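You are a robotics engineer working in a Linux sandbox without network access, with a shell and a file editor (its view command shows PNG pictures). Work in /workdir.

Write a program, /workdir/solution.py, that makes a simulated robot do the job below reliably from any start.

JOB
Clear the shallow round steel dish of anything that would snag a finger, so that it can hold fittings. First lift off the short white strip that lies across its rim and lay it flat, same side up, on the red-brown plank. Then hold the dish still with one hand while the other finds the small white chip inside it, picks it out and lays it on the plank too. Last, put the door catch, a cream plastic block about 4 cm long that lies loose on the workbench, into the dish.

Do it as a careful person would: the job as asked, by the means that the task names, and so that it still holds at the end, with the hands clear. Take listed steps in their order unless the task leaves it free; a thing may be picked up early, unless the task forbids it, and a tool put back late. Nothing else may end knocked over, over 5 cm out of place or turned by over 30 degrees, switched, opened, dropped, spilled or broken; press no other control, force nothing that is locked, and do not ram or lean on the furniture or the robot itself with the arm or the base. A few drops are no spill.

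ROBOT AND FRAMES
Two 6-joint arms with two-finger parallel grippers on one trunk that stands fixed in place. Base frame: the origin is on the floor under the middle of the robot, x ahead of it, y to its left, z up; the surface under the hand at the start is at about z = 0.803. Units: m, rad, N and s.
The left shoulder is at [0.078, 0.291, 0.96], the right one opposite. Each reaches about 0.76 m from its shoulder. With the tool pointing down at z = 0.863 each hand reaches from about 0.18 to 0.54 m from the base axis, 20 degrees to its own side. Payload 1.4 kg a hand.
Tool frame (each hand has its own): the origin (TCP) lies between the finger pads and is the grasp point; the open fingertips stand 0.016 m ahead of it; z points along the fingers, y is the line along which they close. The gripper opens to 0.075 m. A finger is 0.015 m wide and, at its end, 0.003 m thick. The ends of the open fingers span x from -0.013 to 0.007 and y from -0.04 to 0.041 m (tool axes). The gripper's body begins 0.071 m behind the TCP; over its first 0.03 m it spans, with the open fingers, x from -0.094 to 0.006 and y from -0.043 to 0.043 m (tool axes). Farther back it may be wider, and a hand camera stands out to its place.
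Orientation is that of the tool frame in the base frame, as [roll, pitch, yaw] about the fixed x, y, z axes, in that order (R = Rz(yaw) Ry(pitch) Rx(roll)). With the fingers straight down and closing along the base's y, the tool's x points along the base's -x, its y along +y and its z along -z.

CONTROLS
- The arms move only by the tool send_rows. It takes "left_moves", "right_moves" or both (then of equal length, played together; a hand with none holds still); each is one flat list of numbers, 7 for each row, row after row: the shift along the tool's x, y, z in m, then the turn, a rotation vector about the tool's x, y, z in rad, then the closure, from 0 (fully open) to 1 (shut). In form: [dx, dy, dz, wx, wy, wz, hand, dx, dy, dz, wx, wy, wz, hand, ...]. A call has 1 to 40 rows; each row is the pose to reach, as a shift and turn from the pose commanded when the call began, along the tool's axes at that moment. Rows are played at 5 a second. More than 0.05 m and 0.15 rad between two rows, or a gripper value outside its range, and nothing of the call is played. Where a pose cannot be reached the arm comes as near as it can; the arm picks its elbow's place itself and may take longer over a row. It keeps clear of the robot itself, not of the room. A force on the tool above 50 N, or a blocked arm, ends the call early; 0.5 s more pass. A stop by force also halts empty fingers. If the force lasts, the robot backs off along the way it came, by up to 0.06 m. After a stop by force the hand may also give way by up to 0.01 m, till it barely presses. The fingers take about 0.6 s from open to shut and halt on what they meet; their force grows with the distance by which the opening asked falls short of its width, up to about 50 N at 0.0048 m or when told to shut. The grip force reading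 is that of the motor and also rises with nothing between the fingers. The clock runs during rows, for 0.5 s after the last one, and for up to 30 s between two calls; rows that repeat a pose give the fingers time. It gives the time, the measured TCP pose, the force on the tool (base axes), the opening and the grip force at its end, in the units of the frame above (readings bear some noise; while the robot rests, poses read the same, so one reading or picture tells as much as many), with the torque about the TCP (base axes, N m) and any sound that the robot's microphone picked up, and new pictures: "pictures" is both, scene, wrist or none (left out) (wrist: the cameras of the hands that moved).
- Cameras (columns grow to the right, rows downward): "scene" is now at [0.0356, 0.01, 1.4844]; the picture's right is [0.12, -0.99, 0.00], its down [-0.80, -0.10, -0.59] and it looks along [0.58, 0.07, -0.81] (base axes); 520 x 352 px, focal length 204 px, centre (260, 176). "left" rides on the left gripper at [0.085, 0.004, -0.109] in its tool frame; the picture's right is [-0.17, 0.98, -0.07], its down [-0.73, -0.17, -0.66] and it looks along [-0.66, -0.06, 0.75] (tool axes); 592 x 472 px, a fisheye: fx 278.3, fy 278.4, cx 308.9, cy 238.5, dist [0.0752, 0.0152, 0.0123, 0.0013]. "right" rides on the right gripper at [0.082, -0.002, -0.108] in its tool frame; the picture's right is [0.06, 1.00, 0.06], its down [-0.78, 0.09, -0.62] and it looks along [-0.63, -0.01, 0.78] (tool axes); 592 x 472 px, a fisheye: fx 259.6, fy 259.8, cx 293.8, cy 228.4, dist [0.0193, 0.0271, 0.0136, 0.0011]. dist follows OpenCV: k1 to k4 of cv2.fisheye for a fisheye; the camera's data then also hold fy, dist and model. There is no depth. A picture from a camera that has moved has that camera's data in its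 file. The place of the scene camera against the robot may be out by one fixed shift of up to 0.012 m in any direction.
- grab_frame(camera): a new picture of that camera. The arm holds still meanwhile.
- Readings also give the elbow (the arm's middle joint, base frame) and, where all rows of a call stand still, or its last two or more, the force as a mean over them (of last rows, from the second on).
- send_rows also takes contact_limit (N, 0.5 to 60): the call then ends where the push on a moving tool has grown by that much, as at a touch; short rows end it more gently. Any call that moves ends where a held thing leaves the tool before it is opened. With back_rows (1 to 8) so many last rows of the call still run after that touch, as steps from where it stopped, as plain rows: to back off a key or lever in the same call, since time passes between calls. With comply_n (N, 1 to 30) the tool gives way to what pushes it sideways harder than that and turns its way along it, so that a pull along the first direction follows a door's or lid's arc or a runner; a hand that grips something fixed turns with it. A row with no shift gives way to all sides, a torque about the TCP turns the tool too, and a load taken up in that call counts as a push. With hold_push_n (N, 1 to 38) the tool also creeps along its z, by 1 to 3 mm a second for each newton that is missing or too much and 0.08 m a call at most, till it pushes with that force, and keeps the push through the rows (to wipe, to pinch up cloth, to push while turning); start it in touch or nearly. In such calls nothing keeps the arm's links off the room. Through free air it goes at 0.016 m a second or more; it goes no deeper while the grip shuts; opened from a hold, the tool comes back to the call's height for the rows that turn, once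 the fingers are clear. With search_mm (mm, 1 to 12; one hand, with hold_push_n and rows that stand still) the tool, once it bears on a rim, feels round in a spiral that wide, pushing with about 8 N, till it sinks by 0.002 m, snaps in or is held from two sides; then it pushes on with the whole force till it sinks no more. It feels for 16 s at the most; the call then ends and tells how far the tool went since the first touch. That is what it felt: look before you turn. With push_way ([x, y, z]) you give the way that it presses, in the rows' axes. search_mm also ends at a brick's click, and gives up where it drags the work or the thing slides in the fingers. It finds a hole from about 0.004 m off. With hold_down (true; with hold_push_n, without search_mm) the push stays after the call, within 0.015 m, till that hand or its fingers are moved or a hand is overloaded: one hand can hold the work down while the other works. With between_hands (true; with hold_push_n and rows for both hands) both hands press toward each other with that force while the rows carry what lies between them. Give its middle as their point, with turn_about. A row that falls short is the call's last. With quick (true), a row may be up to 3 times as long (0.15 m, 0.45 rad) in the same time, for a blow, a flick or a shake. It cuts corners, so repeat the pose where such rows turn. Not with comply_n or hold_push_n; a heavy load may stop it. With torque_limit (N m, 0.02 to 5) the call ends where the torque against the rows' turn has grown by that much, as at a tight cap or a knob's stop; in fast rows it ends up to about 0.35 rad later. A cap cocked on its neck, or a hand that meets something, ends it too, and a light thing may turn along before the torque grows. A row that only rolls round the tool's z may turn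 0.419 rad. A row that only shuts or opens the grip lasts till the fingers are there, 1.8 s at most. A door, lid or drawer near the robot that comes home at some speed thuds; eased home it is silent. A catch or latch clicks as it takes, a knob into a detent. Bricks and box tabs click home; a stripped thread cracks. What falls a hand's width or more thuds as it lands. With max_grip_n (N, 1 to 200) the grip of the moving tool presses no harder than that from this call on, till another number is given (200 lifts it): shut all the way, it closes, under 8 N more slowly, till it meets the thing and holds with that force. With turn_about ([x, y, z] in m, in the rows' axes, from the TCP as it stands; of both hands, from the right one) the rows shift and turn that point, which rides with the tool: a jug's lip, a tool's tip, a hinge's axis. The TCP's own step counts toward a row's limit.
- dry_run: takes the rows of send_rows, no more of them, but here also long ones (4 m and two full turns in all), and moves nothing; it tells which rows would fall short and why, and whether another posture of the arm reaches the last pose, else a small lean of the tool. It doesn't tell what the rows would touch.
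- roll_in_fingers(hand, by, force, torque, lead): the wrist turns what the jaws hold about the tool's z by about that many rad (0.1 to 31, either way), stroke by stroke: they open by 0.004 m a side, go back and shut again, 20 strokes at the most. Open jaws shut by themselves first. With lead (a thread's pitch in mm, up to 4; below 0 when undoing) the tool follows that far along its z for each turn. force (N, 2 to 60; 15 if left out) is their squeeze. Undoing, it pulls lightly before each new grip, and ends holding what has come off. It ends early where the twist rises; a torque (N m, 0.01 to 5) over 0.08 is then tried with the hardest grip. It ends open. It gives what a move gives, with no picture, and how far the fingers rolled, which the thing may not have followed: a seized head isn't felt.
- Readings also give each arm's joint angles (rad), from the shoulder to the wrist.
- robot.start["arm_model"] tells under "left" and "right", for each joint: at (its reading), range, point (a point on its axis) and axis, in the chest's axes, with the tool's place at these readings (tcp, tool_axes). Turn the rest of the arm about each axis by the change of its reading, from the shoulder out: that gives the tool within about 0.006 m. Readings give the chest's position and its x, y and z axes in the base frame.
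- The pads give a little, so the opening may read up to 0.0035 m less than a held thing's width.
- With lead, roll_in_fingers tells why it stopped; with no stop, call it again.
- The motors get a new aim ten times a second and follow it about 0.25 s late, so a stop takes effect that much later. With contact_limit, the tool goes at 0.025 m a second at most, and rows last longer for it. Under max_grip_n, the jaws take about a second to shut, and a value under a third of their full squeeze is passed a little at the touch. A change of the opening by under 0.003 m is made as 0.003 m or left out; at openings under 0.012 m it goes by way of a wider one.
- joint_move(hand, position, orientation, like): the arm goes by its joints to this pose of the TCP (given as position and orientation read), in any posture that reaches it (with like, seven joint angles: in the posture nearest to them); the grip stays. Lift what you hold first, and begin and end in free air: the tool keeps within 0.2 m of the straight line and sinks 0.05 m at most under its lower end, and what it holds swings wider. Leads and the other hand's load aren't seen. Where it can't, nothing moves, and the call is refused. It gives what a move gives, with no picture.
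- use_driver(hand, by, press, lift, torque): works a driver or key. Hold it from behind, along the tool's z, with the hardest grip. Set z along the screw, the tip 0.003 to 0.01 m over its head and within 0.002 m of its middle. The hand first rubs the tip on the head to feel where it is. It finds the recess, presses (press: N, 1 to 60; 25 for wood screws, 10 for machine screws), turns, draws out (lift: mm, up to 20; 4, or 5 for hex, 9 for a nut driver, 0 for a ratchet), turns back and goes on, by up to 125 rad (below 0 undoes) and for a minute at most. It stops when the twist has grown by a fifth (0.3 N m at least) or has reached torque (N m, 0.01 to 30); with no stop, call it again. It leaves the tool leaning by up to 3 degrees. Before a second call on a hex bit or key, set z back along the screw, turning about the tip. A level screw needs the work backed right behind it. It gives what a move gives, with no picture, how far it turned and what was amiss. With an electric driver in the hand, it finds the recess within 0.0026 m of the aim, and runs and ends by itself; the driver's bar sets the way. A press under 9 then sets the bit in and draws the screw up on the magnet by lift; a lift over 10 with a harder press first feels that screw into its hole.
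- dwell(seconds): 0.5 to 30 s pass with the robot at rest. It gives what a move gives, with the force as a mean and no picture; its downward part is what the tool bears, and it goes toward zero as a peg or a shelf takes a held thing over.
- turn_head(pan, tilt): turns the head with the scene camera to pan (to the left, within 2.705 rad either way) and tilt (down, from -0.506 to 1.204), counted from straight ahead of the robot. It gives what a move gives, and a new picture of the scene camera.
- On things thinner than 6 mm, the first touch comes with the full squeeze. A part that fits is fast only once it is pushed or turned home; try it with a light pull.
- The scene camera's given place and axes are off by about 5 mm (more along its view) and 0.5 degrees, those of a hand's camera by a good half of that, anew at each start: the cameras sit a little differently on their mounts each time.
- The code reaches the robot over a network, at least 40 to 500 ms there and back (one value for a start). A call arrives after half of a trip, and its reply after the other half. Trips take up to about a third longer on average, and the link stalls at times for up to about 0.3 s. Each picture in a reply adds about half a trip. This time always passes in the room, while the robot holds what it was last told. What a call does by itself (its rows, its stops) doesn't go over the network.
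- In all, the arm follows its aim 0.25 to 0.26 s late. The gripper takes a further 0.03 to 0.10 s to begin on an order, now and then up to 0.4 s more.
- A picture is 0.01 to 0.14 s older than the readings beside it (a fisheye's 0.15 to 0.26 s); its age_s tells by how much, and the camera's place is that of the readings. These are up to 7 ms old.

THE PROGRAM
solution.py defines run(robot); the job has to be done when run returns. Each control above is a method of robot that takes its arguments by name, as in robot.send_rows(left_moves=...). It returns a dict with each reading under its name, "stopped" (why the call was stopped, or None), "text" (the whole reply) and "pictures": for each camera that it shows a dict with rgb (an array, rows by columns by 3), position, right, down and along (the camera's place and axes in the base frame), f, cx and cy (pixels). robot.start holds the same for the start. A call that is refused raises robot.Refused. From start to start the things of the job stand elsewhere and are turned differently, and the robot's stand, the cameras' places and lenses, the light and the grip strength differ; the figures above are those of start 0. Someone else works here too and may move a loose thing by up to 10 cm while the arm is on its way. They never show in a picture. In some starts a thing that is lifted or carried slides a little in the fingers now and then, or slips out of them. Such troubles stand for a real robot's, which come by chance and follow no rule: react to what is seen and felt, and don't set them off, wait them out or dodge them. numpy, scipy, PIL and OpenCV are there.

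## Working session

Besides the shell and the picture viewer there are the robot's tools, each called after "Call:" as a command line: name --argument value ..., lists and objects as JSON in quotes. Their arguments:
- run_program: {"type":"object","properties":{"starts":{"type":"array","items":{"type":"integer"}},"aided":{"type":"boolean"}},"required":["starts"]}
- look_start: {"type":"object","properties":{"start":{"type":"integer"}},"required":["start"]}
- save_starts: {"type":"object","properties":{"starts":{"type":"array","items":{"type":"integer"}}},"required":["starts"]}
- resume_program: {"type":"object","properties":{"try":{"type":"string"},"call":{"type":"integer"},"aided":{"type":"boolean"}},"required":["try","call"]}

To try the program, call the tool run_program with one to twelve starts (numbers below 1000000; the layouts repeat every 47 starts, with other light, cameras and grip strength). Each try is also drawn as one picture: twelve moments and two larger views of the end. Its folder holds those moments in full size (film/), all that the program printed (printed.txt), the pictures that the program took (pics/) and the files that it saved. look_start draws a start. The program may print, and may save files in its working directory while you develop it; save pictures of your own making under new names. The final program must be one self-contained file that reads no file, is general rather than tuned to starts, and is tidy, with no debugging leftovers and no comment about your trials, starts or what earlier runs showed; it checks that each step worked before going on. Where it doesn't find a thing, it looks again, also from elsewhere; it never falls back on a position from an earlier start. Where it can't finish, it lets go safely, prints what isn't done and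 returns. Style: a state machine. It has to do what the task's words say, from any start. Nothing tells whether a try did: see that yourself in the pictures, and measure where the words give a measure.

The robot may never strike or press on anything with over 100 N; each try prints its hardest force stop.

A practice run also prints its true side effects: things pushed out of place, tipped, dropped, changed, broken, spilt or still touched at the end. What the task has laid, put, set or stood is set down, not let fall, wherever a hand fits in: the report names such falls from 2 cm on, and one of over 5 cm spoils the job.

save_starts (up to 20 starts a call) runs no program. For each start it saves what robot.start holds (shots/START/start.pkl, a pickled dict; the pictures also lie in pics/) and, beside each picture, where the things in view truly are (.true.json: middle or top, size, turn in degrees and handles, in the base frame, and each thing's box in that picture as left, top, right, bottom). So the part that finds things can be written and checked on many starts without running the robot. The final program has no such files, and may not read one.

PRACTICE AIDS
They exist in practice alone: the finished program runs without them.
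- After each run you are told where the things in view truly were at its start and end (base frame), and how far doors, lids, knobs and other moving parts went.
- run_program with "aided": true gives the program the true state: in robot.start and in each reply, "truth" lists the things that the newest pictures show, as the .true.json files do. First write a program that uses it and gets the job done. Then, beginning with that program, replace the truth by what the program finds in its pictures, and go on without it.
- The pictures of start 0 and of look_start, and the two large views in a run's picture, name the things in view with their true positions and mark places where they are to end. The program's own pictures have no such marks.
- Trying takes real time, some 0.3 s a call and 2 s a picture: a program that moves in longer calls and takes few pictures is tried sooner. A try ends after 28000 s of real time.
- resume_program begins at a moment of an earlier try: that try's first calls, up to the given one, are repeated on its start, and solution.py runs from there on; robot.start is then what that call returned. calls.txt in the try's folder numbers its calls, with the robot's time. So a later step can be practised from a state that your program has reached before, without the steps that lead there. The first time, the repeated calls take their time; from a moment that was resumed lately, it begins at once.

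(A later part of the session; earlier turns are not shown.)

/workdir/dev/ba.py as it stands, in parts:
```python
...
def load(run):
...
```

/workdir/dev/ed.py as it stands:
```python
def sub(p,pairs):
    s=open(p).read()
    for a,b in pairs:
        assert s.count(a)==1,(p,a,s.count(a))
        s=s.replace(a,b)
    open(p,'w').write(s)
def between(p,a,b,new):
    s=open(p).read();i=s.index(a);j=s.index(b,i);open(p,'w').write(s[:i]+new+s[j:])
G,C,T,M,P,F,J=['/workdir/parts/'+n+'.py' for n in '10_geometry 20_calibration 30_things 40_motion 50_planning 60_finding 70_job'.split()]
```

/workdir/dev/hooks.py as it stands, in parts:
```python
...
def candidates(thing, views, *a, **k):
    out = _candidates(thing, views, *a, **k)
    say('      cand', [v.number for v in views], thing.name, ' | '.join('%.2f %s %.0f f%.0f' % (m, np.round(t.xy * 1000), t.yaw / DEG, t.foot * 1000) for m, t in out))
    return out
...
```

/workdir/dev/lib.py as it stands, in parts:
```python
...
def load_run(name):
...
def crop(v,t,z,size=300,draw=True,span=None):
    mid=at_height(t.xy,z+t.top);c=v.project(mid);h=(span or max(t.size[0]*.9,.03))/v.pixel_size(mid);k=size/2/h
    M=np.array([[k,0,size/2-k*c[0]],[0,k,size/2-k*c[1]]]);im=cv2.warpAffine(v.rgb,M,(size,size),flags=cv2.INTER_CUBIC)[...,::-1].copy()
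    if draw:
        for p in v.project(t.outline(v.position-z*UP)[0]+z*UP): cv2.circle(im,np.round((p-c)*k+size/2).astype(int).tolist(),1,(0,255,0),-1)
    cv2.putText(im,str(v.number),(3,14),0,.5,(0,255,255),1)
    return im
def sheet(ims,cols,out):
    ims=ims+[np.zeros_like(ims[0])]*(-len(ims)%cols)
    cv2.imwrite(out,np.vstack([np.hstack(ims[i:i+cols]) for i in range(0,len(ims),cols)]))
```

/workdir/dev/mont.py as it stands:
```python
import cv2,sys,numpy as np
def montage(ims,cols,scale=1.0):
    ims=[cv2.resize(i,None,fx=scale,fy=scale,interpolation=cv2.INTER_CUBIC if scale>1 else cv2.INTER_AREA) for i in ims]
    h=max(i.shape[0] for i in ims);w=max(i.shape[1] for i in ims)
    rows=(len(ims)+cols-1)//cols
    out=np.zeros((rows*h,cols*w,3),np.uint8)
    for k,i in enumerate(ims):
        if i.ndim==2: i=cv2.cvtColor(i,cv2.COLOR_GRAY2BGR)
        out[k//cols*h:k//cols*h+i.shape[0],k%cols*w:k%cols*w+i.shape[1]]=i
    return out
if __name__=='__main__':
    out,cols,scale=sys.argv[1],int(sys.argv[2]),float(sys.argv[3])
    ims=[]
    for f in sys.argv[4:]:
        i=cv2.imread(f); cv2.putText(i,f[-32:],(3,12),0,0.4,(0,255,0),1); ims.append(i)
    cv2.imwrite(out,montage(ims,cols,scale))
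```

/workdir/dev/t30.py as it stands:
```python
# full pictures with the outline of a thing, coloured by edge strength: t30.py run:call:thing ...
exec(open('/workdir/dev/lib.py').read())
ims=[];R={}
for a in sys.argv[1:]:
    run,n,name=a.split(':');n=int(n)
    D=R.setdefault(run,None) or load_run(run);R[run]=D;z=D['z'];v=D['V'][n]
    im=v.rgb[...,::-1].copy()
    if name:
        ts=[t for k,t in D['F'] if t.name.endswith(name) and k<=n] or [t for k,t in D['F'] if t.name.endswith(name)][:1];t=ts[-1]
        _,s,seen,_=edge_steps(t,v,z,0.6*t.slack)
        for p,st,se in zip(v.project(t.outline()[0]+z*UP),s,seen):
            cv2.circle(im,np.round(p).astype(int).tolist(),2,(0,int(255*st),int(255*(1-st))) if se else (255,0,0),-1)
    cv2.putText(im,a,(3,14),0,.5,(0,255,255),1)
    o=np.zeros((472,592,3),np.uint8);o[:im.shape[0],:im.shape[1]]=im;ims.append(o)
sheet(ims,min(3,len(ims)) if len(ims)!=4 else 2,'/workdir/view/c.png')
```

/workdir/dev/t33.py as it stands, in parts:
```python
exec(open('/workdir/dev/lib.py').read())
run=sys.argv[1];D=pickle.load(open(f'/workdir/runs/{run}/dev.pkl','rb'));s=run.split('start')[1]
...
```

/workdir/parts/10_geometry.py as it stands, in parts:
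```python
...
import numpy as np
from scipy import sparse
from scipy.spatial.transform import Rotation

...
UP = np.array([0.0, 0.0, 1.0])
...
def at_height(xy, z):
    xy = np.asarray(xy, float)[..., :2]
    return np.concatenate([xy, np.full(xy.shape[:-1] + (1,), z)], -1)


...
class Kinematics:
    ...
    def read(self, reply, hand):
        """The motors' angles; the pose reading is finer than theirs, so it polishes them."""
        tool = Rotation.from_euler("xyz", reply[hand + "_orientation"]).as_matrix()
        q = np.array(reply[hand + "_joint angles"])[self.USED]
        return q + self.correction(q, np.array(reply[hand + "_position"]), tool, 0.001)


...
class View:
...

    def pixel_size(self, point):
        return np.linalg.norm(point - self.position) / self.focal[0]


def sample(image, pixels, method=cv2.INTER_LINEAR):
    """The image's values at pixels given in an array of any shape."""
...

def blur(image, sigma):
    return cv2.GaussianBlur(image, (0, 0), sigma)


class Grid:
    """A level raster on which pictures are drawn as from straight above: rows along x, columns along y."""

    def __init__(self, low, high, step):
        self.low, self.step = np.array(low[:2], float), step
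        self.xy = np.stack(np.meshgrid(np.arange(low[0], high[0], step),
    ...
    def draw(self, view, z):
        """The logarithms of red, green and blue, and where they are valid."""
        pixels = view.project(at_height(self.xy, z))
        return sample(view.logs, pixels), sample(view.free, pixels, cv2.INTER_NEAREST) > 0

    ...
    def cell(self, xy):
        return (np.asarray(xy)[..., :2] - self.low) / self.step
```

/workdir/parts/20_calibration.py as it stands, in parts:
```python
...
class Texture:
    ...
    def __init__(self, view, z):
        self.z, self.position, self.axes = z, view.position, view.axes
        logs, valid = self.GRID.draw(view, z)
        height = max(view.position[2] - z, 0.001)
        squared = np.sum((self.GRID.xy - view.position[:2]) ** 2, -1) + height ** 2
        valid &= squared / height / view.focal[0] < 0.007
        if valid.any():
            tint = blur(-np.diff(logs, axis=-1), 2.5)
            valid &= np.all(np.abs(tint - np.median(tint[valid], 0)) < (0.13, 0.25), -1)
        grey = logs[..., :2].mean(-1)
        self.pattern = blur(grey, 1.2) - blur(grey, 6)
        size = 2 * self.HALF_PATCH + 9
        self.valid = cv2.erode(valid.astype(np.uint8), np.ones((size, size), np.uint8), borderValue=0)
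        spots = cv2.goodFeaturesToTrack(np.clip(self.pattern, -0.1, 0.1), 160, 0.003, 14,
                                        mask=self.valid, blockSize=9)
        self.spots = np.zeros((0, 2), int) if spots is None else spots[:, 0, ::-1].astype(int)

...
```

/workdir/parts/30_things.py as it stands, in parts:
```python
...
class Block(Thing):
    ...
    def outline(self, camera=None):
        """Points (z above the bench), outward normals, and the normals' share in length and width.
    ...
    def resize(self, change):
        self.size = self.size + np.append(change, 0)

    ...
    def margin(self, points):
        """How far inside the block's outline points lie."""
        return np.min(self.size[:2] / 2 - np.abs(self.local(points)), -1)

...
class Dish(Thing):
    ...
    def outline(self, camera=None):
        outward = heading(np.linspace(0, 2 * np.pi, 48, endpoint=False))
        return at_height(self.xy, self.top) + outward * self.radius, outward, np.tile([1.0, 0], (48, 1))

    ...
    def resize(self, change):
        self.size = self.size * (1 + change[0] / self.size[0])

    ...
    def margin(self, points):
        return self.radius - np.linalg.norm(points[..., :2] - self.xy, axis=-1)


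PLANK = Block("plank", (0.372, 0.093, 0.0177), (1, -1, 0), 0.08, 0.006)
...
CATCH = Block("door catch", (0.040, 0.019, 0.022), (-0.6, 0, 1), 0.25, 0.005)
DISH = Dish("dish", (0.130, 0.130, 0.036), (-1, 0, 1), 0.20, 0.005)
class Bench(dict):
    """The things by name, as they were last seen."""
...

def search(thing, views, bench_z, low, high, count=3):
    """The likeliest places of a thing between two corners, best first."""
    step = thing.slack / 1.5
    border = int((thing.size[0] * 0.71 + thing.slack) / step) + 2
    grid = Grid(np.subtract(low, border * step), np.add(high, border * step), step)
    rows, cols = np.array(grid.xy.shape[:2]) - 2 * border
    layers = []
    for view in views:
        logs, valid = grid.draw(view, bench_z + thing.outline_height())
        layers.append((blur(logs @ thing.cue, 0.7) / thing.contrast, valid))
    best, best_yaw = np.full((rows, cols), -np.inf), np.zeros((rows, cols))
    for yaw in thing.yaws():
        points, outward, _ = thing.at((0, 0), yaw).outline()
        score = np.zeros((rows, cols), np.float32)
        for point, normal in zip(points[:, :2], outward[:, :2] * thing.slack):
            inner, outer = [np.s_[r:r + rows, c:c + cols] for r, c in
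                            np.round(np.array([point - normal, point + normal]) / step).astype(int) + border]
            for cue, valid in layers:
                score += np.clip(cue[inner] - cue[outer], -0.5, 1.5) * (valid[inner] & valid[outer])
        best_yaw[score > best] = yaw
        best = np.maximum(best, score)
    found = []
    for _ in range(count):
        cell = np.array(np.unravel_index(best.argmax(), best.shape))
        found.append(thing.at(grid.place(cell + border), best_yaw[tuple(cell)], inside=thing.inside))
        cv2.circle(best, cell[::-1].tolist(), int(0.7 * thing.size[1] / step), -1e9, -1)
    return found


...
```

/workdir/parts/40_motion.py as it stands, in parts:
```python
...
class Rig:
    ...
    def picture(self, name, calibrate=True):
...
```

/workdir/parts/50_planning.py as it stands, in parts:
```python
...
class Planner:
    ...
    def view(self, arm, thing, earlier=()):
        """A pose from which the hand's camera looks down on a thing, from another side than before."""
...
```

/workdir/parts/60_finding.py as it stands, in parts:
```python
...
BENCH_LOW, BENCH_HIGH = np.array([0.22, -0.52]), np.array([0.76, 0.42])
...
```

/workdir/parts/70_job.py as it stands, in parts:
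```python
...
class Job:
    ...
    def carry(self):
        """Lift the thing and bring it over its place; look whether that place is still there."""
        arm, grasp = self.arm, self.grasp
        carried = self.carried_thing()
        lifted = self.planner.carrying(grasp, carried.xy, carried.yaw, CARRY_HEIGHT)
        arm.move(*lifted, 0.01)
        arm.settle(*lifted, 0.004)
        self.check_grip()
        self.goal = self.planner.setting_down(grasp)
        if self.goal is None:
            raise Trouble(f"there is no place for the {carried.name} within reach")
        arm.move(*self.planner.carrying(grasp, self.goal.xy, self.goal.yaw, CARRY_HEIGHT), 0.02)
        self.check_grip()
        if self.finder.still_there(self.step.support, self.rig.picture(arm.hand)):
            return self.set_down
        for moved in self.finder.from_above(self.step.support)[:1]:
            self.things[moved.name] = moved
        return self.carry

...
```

```bash
cd /workdir && cat > dev/t34.py <<'EOF'
exec(open('/workdir/dev/lib.py').read())
# carried thing (truth) against the predicted hand, per carry
for f in sorted(glob.glob('/workdir/runs/01[01]*/dev.txt')):
    L=open(f).read().split('\n');st='';T={};out=[]
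    for l in L:
        w=l.split()
        if not w: continue
        if w[0]=='TRUTH': T[w[1]]=np.array(eval(l[l.index('['):l.index(']')+1]))*1000
        if w[0]=='==': st=w[1];what=w[w.index('call')-1]
        if st in('carry','set_down') and len(w)>1 and w[1] in('move','touch') and what in('catch','chip'):
            parts=[np.array(p.split(']')[0].replace(',',' ').split(),float) for p in l.split('[')[1:]]
            out.append((what[:3],np.round(T[what][:2]-parts[0]-parts[2][:2]).astype(int).tolist()))
    print(f.split('/')[3],' '.join('%s%s'%o for o in out[:8]).replace(', ',','))
    D=load_run(f.split('/')[3]);S=[v for v in D['V'].values() if v.name=='scene']
    g=lambda v:np.float32(v.rgb[0:90,60:460].mean(2))
    print('    scene shifts',[(v.number,*np.round(cv2.phaseCorrelate(g(S[0]),g(v),cv2.createHanningWindow((400,90),cv2.CV_32F))[0],1).tolist()) for v in S[1:5]])
EOF
timeout 300 python dev/t34.py
```

```text
010_start0 chi[14,0] chi[13,0] chi[13,0] chi[12,0] chi[13,1] chi[12,0] chi[13,1] cat[9,-2]
    scene shifts [(101, -0.0, 0.0), (132, 0.0, -0.0), (162, -0.0, -0.0)]
010_start20 
    scene shifts []
010_start22 chi[-1,-2] chi[-8,1] chi[-8,1] chi[-8,1] chi[-6,2] cat[-11,-5] cat[-4,1] cat[-6,-2]
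    scene shifts [(150, 0.0, -0.0), (180, 0.0, 0.0)]
010_start7 chi[-7,4] chi[-8,5] chi[-8,5] chi[-8,4] chi[-8,5] chi[-7,5] chi[-6,6] cat[-9,4]
    scene shifts [(104, -0.0, -0.0), (135, 0.0, -0.0), (181, 0.0, -0.0)]
011_start10 chi[-1,2] chi[-2,3] chi[-1,2] chi[-1,3] chi[0,3] cat[0,-3] cat[-2,-4] cat[-2,-4]
    scene shifts [(127, -0.0, 0.0), (175, -0.0, 0.0)]
011_start2 chi[6,2] chi[9,1] chi[10,1] chi[9,1] chi[9,2] chi[8,2] chi[8,1] chi[8,2]
    scene shifts [(55, -0.0, 0.0), (101, -0.0, 0.0), (105, -0.0, -0.0), (109, -0.0, -0.0)]
011_start20 chi[10,3] chi[11,3] chi[11,3] chi[11,3] chi[10,2] cat[1,-2] cat[6,1] cat[7,1]
    scene shifts [(159, 0.0, -0.0), (201, 0.0, 0.0)]
011_start4 chi[9,6] chi[11,7] chi[11,8] chi[11,8] chi[14,7] cat[10,0] cat[1,1] cat[5,0]
    scene shifts [(43, 0.0, -0.0), (131, 0.0, -0.0), (158, 0.0, 0.0)]
011_start5 
    scene shifts [(57, 0.0, 0.0), (61, -0.0, 0.0), (65, -0.0, 0.0), (69, 0.0, 0.0)]
011_start6 chi[10,3] chi[11,4] chi[12,3] chi[12,3] chi[13,3]
    scene shifts [(45, 0.0, 0.0), (71, -0.0, 0.0), (143, 0.0, 0.0), (161, 0.0, 0.0)]
011_start8 chi[3,6] chi[7,2] chi[7,4] chi[7,4] chi[8,3] cat[3,1] cat[4,1] cat[4,1]
    scene shifts [(130, 0.0, 0.0), (158, 0.0, 0.0)]
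011_start9 chi[4,5] chi[7,5] chi[7,5] chi[8,5] chi[5,9] cat[3,2] cat[4,2] cat[3,1]
    scene shifts [(124, -0.0, -0.0), (146, -0.0, 0.0)]
```

```bash
cd /workdir
cat > dev/t35.py <<'EOF'
exec(open('/workdir/dev/lib.py').read())
ims=[]
for run in sys.argv[1:]:
    D=load_run(run);z=D['z'];v=[v for v in D['V'].values() if v.name=='scene'][0]
    ims.append(cv2.resize(v.rgb[40:300,60:460,::-1],None,fx=1.7,fy=1.7,interpolation=cv2.INTER_CUBIC))
sheet(ims,2,'/workdir/view/c.png')
EOF
timeout 100 python dev/t35.py 011_start6 011_start4 011_start2 011_start9 010_start7 011_start8
python - <<'EOF'
import json,glob
for s in (6,4):
    T={}
    for c in ['scene','left','right']:
        for t in json.load(open(f'/workdir/shots/{s}/pics/000_{c}.true.json'))['things']: T[t['name']]=t
    for n,t in T.items(): print(s,n,t.get('centre'),t.get('size'),t.get('yaw'),t.get('foot_top_z'))
EOF
```

```text
6 short trim strip [0.433, -0.053, 0.843] [0.171, 0.02, 0.006] 88.0 [0.84, 0.846]
6 hardwood plank [0.417, -0.356, 0.814] [0.378, 0.095, 0.018] 92.0 [0.805, 0.823]
6 steel parts dish [0.433, -0.053, 0.823] [0.13, 0.127, 0.035] 88.0 [0.805, 0.84]
6 plastic chip [0.432, -0.076, 0.811] [0.018, 0.018, 0.003] 88.0 [0.809, 0.812]
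6 door catch [0.343, 0.132, 0.817] [0.02, 0.04, 0.023] 100.0 [0.805, 0.828]
6 bottle cap [0.662, 0.263, 0.949] [0.028, 0.028, 0.016] -67.0 [0.941, 0.957]
6 refill bottle [0.662, 0.263, 0.879] [0.049, 0.049, 0.148] -67.0 [0.805, 0.953]
6 battery release button [0.666, 0.537, 0.966] None None None
6 blower trigger [0.59, 0.637, 0.964] None None None
6 large battery pack [0.671, 0.53, 0.908] [0.078, 0.07, 0.116] 37.0 [0.85, 0.966]
4 short trim strip [0.511, -0.005, 0.838] [0.184, 0.021, 0.006] 96.0 [0.835, 0.841]
4 hardwood plank [0.565, -0.296, 0.806] [0.367, 0.088, 0.017] -62.0 [0.798, 0.814]
4 steel parts dish [0.511, -0.005, 0.816] [0.14, 0.136, 0.037] 96.0 [0.798, 0.835]
4 plastic chip [0.514, -0.03, 0.803] [0.018, 0.018, 0.003] 96.0 [0.802, 0.805]
4 door catch [0.374, 0.253, 0.809] [0.019, 0.038, 0.023] 84.0 [0.798, 0.821]
```

View /workdir/view/c.png

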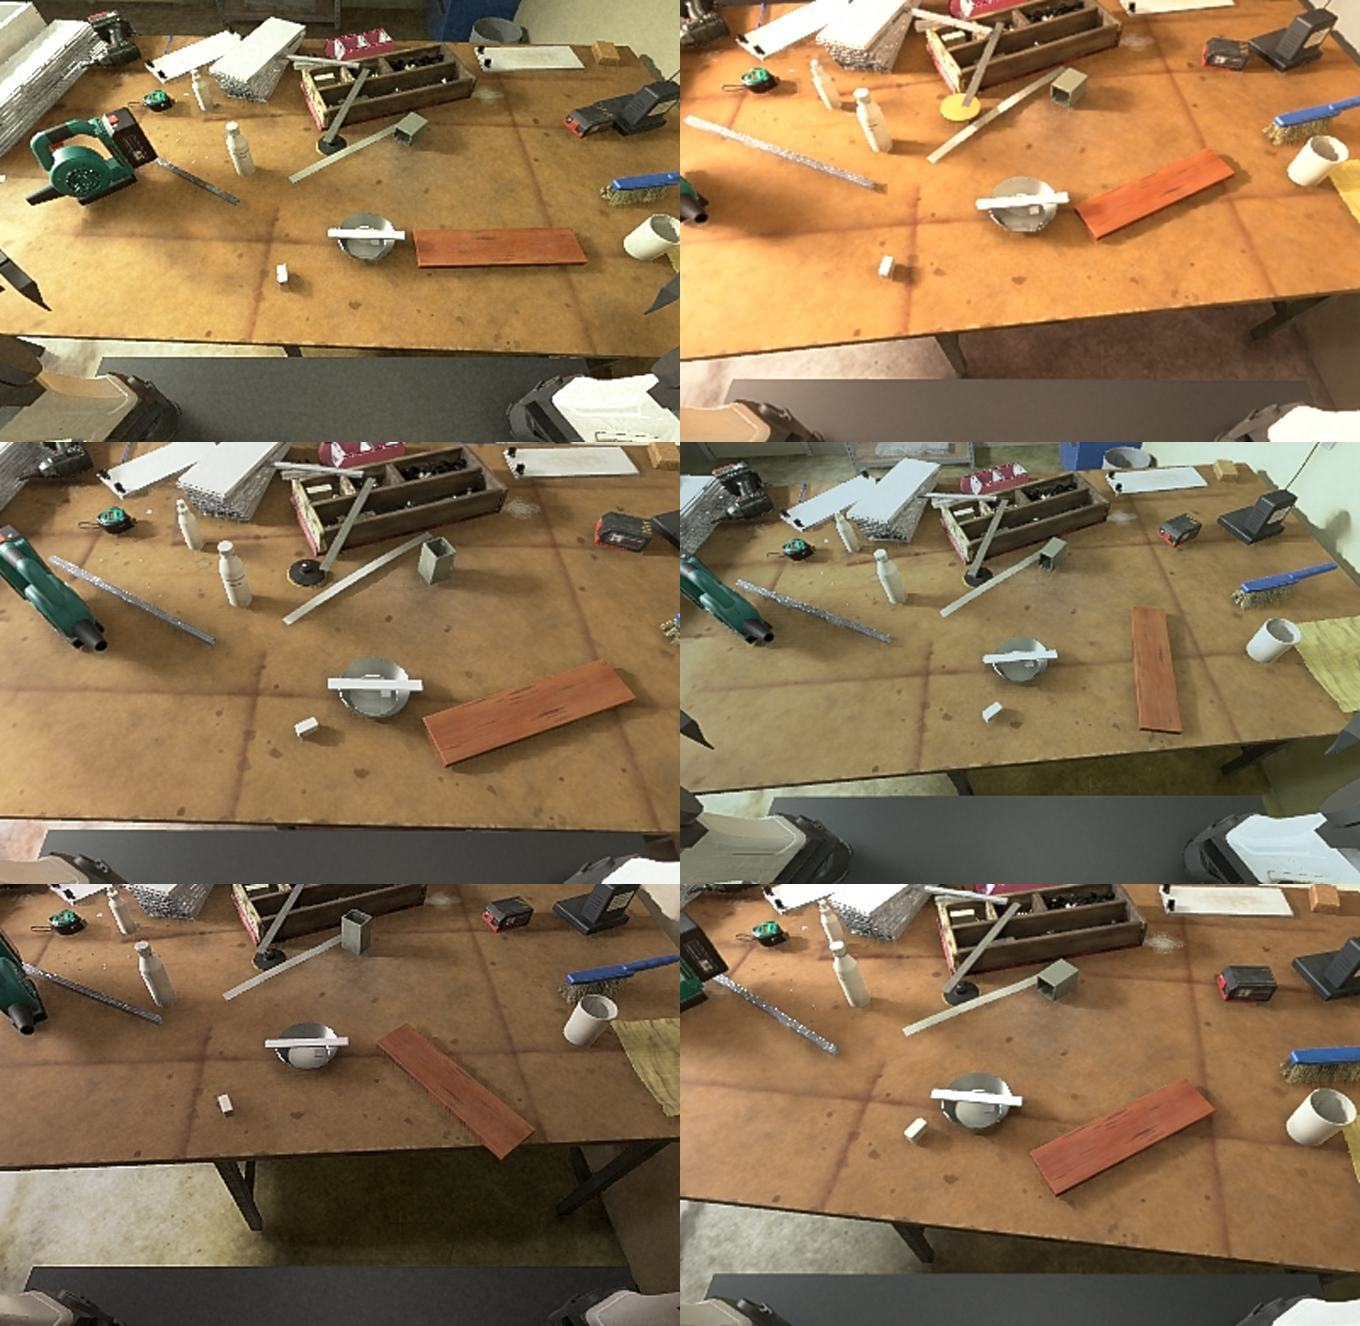

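```bash
cd /workdir && cat > dev/e1.py <<'EOF'
exec(open('/workdir/dev/ed.py').read())
sub(G,[("from scipy import sparse\n","from scipy import ndimage, sparse\n"),
("""
    def pixel_size(self, point):
        return np.linalg.norm(point - self.position) / self.focal[0]
""",""),
("""def blur(image, sigma):
    return cv2.GaussianBlur(image, (0, 0), sigma)
""",'''def blur(image, sigma):
    return cv2.GaussianBlur(image, (0, 0), sigma)


def has_usual_tint(logs, among, sigma):
    """Where an image has the tint of most of the given part of it, as the bare bench does."""
    tint = blur(-np.diff(logs, axis=-1), sigma)
    return np.all(np.abs(tint - np.median(tint[among], 0)) < (0.13, 0.25), -1)
''')])
sub(C,[("""            tint = blur(-np.diff(logs, axis=-1), 2.5)
            valid &= np.all(np.abs(tint - np.median(tint[valid], 0)) < (0.13, 0.25), -1)
""","""            valid &= has_usual_tint(logs, valid, 2.5)
""")])
sub(T,[("def search(thing,",'''class Clutter:
    """Whatever else stands on the bench, as tall as a picture from above allows it to be."""

    GRID = Grid((0.1, -0.9), (1.1, 0.9), 0.005)
    LEVEL, TALLEST = 0.01, 0.18

    def __init__(self, view, bench_z, things):
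        logs, valid = self.GRID.draw(view, bench_z)
        for thing in (things[PLANK.name], things[DISH.name]):
            valid &= thing.margin(self.GRID.xy) < -0.03
        middle = np.all(np.abs(self.GRID.xy - (0.5, 0)) < (0.15, 0.4), -1)
        bare = has_usual_tint(logs, valid & middle, 0.7)
        labels = ndimage.label(ndimage.binary_erosion(bare & valid, iterations=3))[0]
        on_bench = np.logical_or.accumulate(np.isin(labels, labels[middle]) & (labels > 0), 0)
        labels = ndimage.label(~bare & valid & on_bench)[0]
        self.large = (np.bincount(labels.ravel())[labels] * self.GRID.step ** 2 > 0.003) & (labels > 0)
        self.camera = view.position - bench_z * UP
        solid = np.stack([self.covers(at_height(self.GRID.xy, z))
                          for z in np.arange(0, self.TALLEST + 0.05, self.LEVEL)], -1)
        solid = np.logical_and.accumulate(solid, -1)
        solid[..., round(self.TALLEST / self.LEVEL) - 1:] = False
        solid &= solid[..., round(0.06 / self.LEVEL), None]
        self.field = ndimage.distance_transform_edt(~solid, (self.GRID.step, self.GRID.step, self.LEVEL))

    def covers(self, points):
        """Whether the picture shows clutter at points (z above the bench)."""
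        rays = points - self.camera
        cells = self.GRID.cell(self.camera - rays * self.camera[2] / rays[..., 2:])
        return sample(self.large.astype(np.uint8), cells[..., ::-1], cv2.INTER_NEAREST) > 0

    def distance(self, points):
        """Distance from points (z above the bench) to the tall clutter, less a margin."""
        cells = np.concatenate([self.GRID.cell(points), points[..., 2:] / self.LEVEL], -1)
        return ndimage.map_coordinates(self.field, np.moveaxis(cells, -1, 0), order=1, mode="nearest") - 0.01


def search(thing,''')])
EOF
python dev/e1.py; sed -i 's|/v.pixel_size(mid)|/(np.linalg.norm(mid-v.position)/v.focal[0])|' dev/lib.py
cat > dev/t36.py <<'EOF'
exec(open('/workdir/dev/lib.py').read())
ims=[]
for run in sys.argv[1:]:
    D=load_run(run);z=D['z'];v=[v for v in D['V'].values() if v.name=='scene'][0]
    B=Bench()
    for k in (PLANK,DISH): B[k.name]=max(candidates(k,[v],z,BENCH_LOW,BENCH_HIGH,3),key=lambda e:e[0])[1]
    t=time.time();c=Clutter(v,z,B);t=time.time()-t
    logs,_=c.GRID.draw(v,z);im=np.clip(np.exp(logs)-10,0,255).astype(np.uint8)[...,::-1].copy()
    h=(c.field==0).sum(-1)
    im[c.large]=im[c.large]//2+np.array([110,0,0],np.uint8)
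    im[h>0]=np.stack([0*h,255-h*14,h*14],-1)[h>0]
    im=cv2.resize(im[::-1,::-1],None,fx=1.25,fy=1.25,interpolation=cv2.INTER_NEAREST);cv2.putText(im,run,(3,240),0,.4,(0,255,255),1);ims.append(im)
    cs=candidates(CATCH,[v],z,BENCH_LOW,BENCH_HIGH,6)
    print(run,'%.2fs'%t,[('%.2f'%m,np.round(f.xy*1000).tolist(),bool(c.covers(at_height(f.xy,f.top/2)))) for m,f in cs])
sheet(ims,3,'/workdir/view/c.png')
EOF
timeout 300 python dev/t36.py 011_start{2,4,5,6,8,9,10,20} 010_start{0,7,22} 009_start{1,13,14}
```

```text
011_start2 0.33s [('1.00', [343.0, 68.0], False), ('0.57', [434.0, 12.0], False), ('0.40', [592.0, 110.0], True), ('0.23', [432.0, -138.0], False), ('0.90', [675.0, 28.0], True), ('0.88', [673.0, 31.0], True)]
011_start4 0.29s [('1.00', [364.0, 251.0], False), ('1.00', [364.0, 251.0], False), ('0.95', [644.0, 194.0], True), ('0.55', [515.0, 74.0], False), ('0.86', [738.0, 118.0], True), ('0.37', [531.0, -95.0], False)]
011_start5 0.23s [('1.00', [441.0, 263.0], False), ('1.00', [441.0, 263.0], False), ('0.57', [531.0, 98.0], False), ('0.60', [696.0, 191.0], True), ('0.25', [526.0, -52.0], False), ('0.38', [696.0, 185.0], True)]
011_start6 0.30s [('1.00', [334.0, 134.0], False), ('1.00', [333.0, 134.0], False), ('0.99', [441.0, 18.0], False), ('0.25', [439.0, -136.0], False), ('0.86', [612.0, 127.0], True), ('0.98', [341.0, 136.0], False)]
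011_start8 0.22s [('1.00', [431.0, 186.0], False), ('0.84', [428.0, 192.0], False), ('0.91', [434.0, 184.0], False), ('0.40', [512.0, 145.0], False), ('0.57', [632.0, 395.0], True), ('0.78', [685.0, 235.0], True)]
011_start9 0.24s [('1.00', [350.0, 55.0], False), ('0.77', [343.0, 62.0], False), ('0.75', [351.0, 47.0], False), ('0.91', [642.0, 192.0], True), ('0.27', [504.0, -88.0], False), ('0.63', [489.0, 60.0], False)]
011_start10 0.23s [('1.00', [485.0, 301.0], False), ('0.77', [490.0, 140.0], False), ('0.91', [646.0, 262.0], True), ('0.43', [570.0, 413.0], True), ('0.75', [483.0, 306.0], False), ('0.30', [517.0, -512.0], True)]
011_start20 0.23s [('1.00', [515.0, 173.0], False), ('0.24', [662.0, -52.0], False), ('0.57', [645.0, 106.0], False), ('1.00', [515.0, 172.0], False), ('0.51', [512.0, 164.0], False), ('0.29', [525.0, 183.0], False)]
010_start0 0.24s [('1.00', [453.0, 246.0], False), ('0.85', [496.0, 203.0], False), ('0.85', [625.0, 305.0], True), ('0.26', [758.0, -508.0], True), ('0.81', [457.0, 241.0], False), ('0.29', [516.0, 36.0], False)]
010_start7 0.24s [('1.00', [486.0, 207.0], False), ('0.73', [640.0, 124.0], False), ('0.36', [500.0, 213.0], False), ('0.24', [655.0, -25.0], False), ('0.83', [731.0, 413.0], True), ('0.49', [721.0, 400.0], True)]
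010_start22 0.22s [('1.00', [511.0, 227.0], False), ('0.89', [384.0, 143.0], False), ('0.92', [677.0, 98.0], False), ('0.85', [693.0, -30.0], False), ('0.82', [632.0, 81.0], False), ('0.30', [661.0, -56.0], False)]
009_start1 0.24s [('1.00', [347.0, 214.0], False), ('0.78', [493.0, 63.0], False), ('0.94', [649.0, 191.0], True), ('0.92', [354.0, 217.0], False), ('0.94', [651.0, 186.0], True), ('0.35', [500.0, -76.0], False)]
009_start13 0.22s [('1.00', [486.0, 275.0], False), ('0.82', [716.0, 262.0], True), ('0.76', [581.0, 148.0], False), ('0.98', [486.0, 273.0], False), ('0.25', [599.0, -14.0], False), ('0.30', [591.0, -490.0], True)]
009_start14 0.22s [('1.00', [491.0, 171.0], False), ('1.00', [490.0, 170.0], False), ('0.27', [653.0, -24.0], False), ('0.30', [638.0, 139.0], False), ('0.36', [647.0, 132.0], False), ('0.29', [666.0, -518.0], True)]
```

View /workdir/view/c.png

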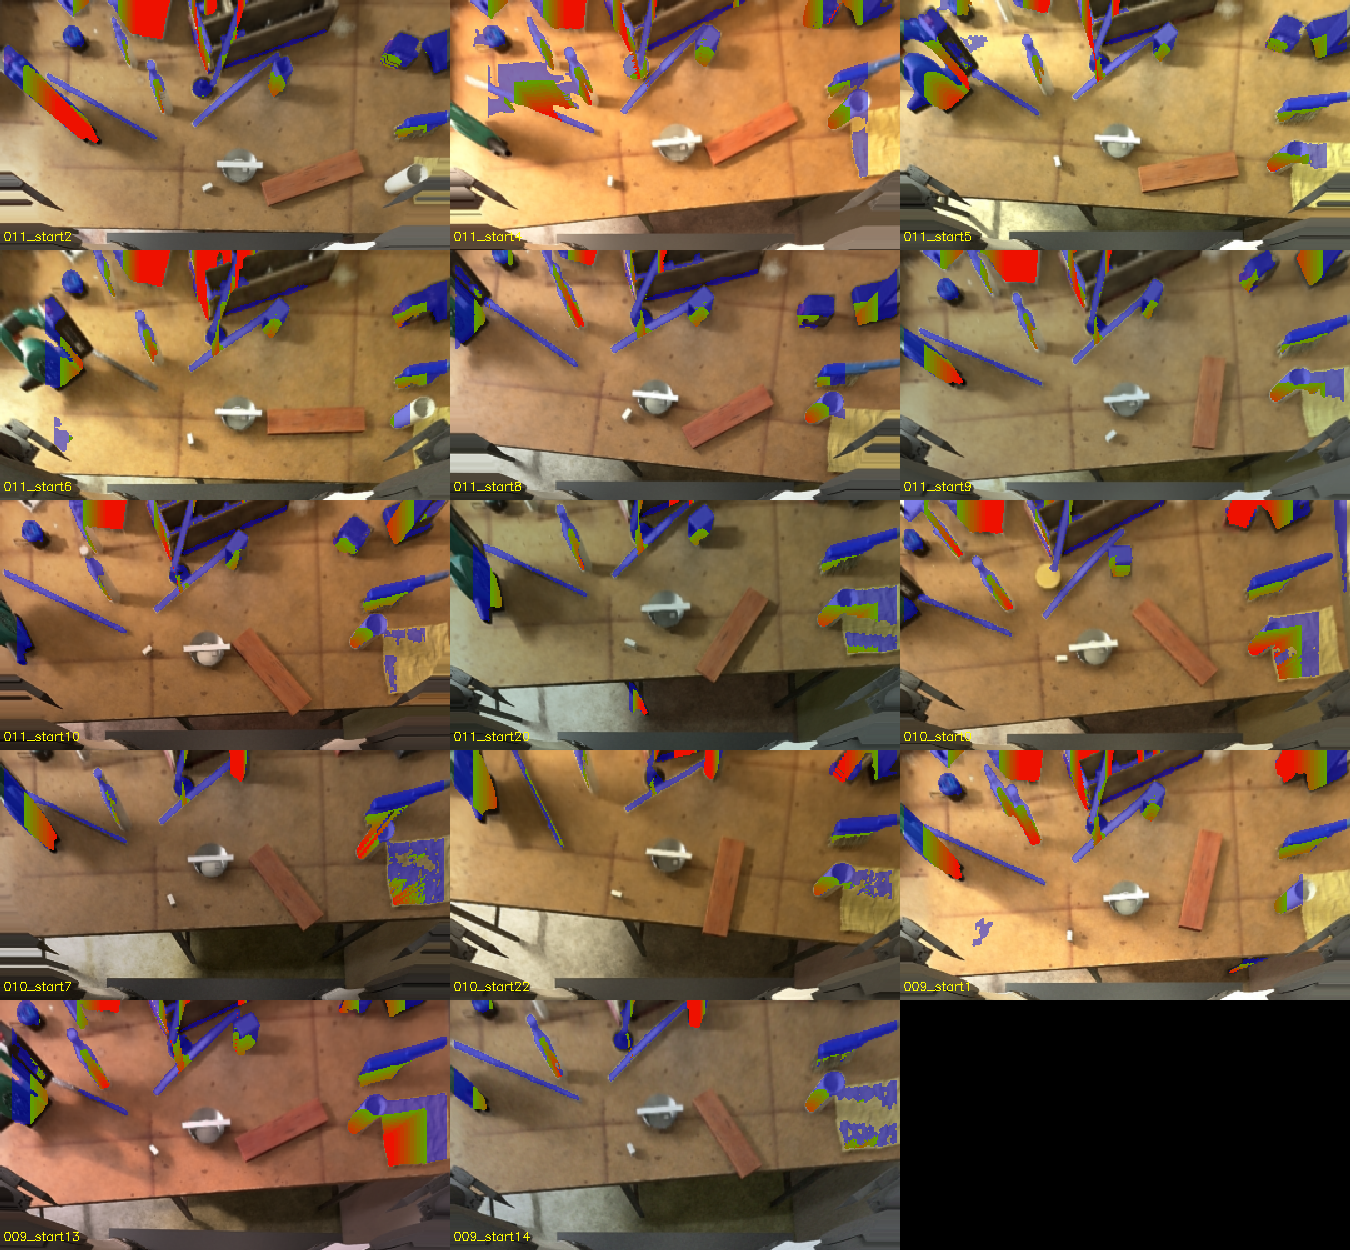

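```bash
cd /workdir && cat > dev/e2.py <<'EOF'
exec(open('/workdir/dev/ed.py').read())
between(T,"class Clutter:","def search(thing,",'''class Clutter:
    """Whatever else is on the bench, from one picture.  What may be tall counts as tall."""

    GRID = Grid((0.1, -0.9), (1.1, 0.9), 0.005)
    HEIGHT = 0.16

    def __init__(self, view, bench_z, known):
        logs, valid = self.GRID.draw(view, bench_z)
        middle = valid & np.all(np.abs(self.GRID.xy - (0.5, 0)) < (0.15, 0.4), -1)
        bare = has_usual_tint(logs, middle, 0.7)
        lit = logs[..., 0] > np.median(logs[middle, 0]) - 0.4
        labels = ndimage.label(ndimage.binary_erosion(bare & lit & valid, iterations=3))[0]
        top = cv2.findNonZero((labels == np.bincount(labels[labels > 0]).argmax()).astype(np.uint8))
        valid &= cv2.fillConvexPoly(np.zeros(valid.shape, np.uint8), cv2.convexHull(top), 1) > 0
        for thing in known:
            valid &= thing.margin(self.GRID.xy) < -0.03
        labels = ndimage.label(~bare & valid)[0]
        large = (np.bincount(labels.ravel())[labels] * self.GRID.step ** 2 > 0.003) & (labels > 0)
        self.blobs = ndimage.binary_dilation(large, iterations=2).astype(np.uint8)
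        self.camera = view.position - bench_z * UP
        tall = np.all([self.covers(at_height(self.GRID.xy, z)) for z in np.linspace(0, 0.09, 10)], 0)
        self.gaps = cv2.distanceTransform((~tall).astype(np.uint8), cv2.DIST_L2, 5) * self.GRID.step

    def covers(self, points):
        """Whether the picture shows clutter at points (z above the bench)."""
        rays = points - self.camera
        cells = self.GRID.cell(self.camera - rays * self.camera[2] / rays[..., 2:])
        return sample(self.blobs, cells[..., ::-1], cv2.INTER_NEAREST) > 0

    def distance(self, points):
        """Distance from points (z above the bench) to the tall clutter."""
        aside = sample(self.gaps, self.GRID.cell(points)[..., ::-1])
        return np.hypot(aside, np.maximum(points[..., 2] - self.HEIGHT, 0))


''')
EOF
python dev/e2.py; sed -i 's/Clutter(v,z,B)/Clutter(v,z,B.values())/; s/h=(c.field==0).sum(-1)/h=(c.gaps==0)*17/; s/c.large/c.gaps<.04/g' dev/t36.py
timeout 300 python dev/t36.py 011_start{2,4,5,6,8,9,10,20} 010_start{0,7,22} 009_start{1,13,14} | cut -c1-20
```

```text
011_start2 0.08s [('
011_start4 0.05s [('
011_start5 0.06s [('
011_start6 0.05s [('
011_start8 0.06s [('
011_start9 0.05s [('
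011_start10 0.06s [(
011_start20 0.06s [(
010_start0 0.06s [('
010_start7 0.06s [('
010_start22 0.05s [(
009_start1 0.06s [('
009_start13 0.05s [(
009_start14 0.06s [(
```

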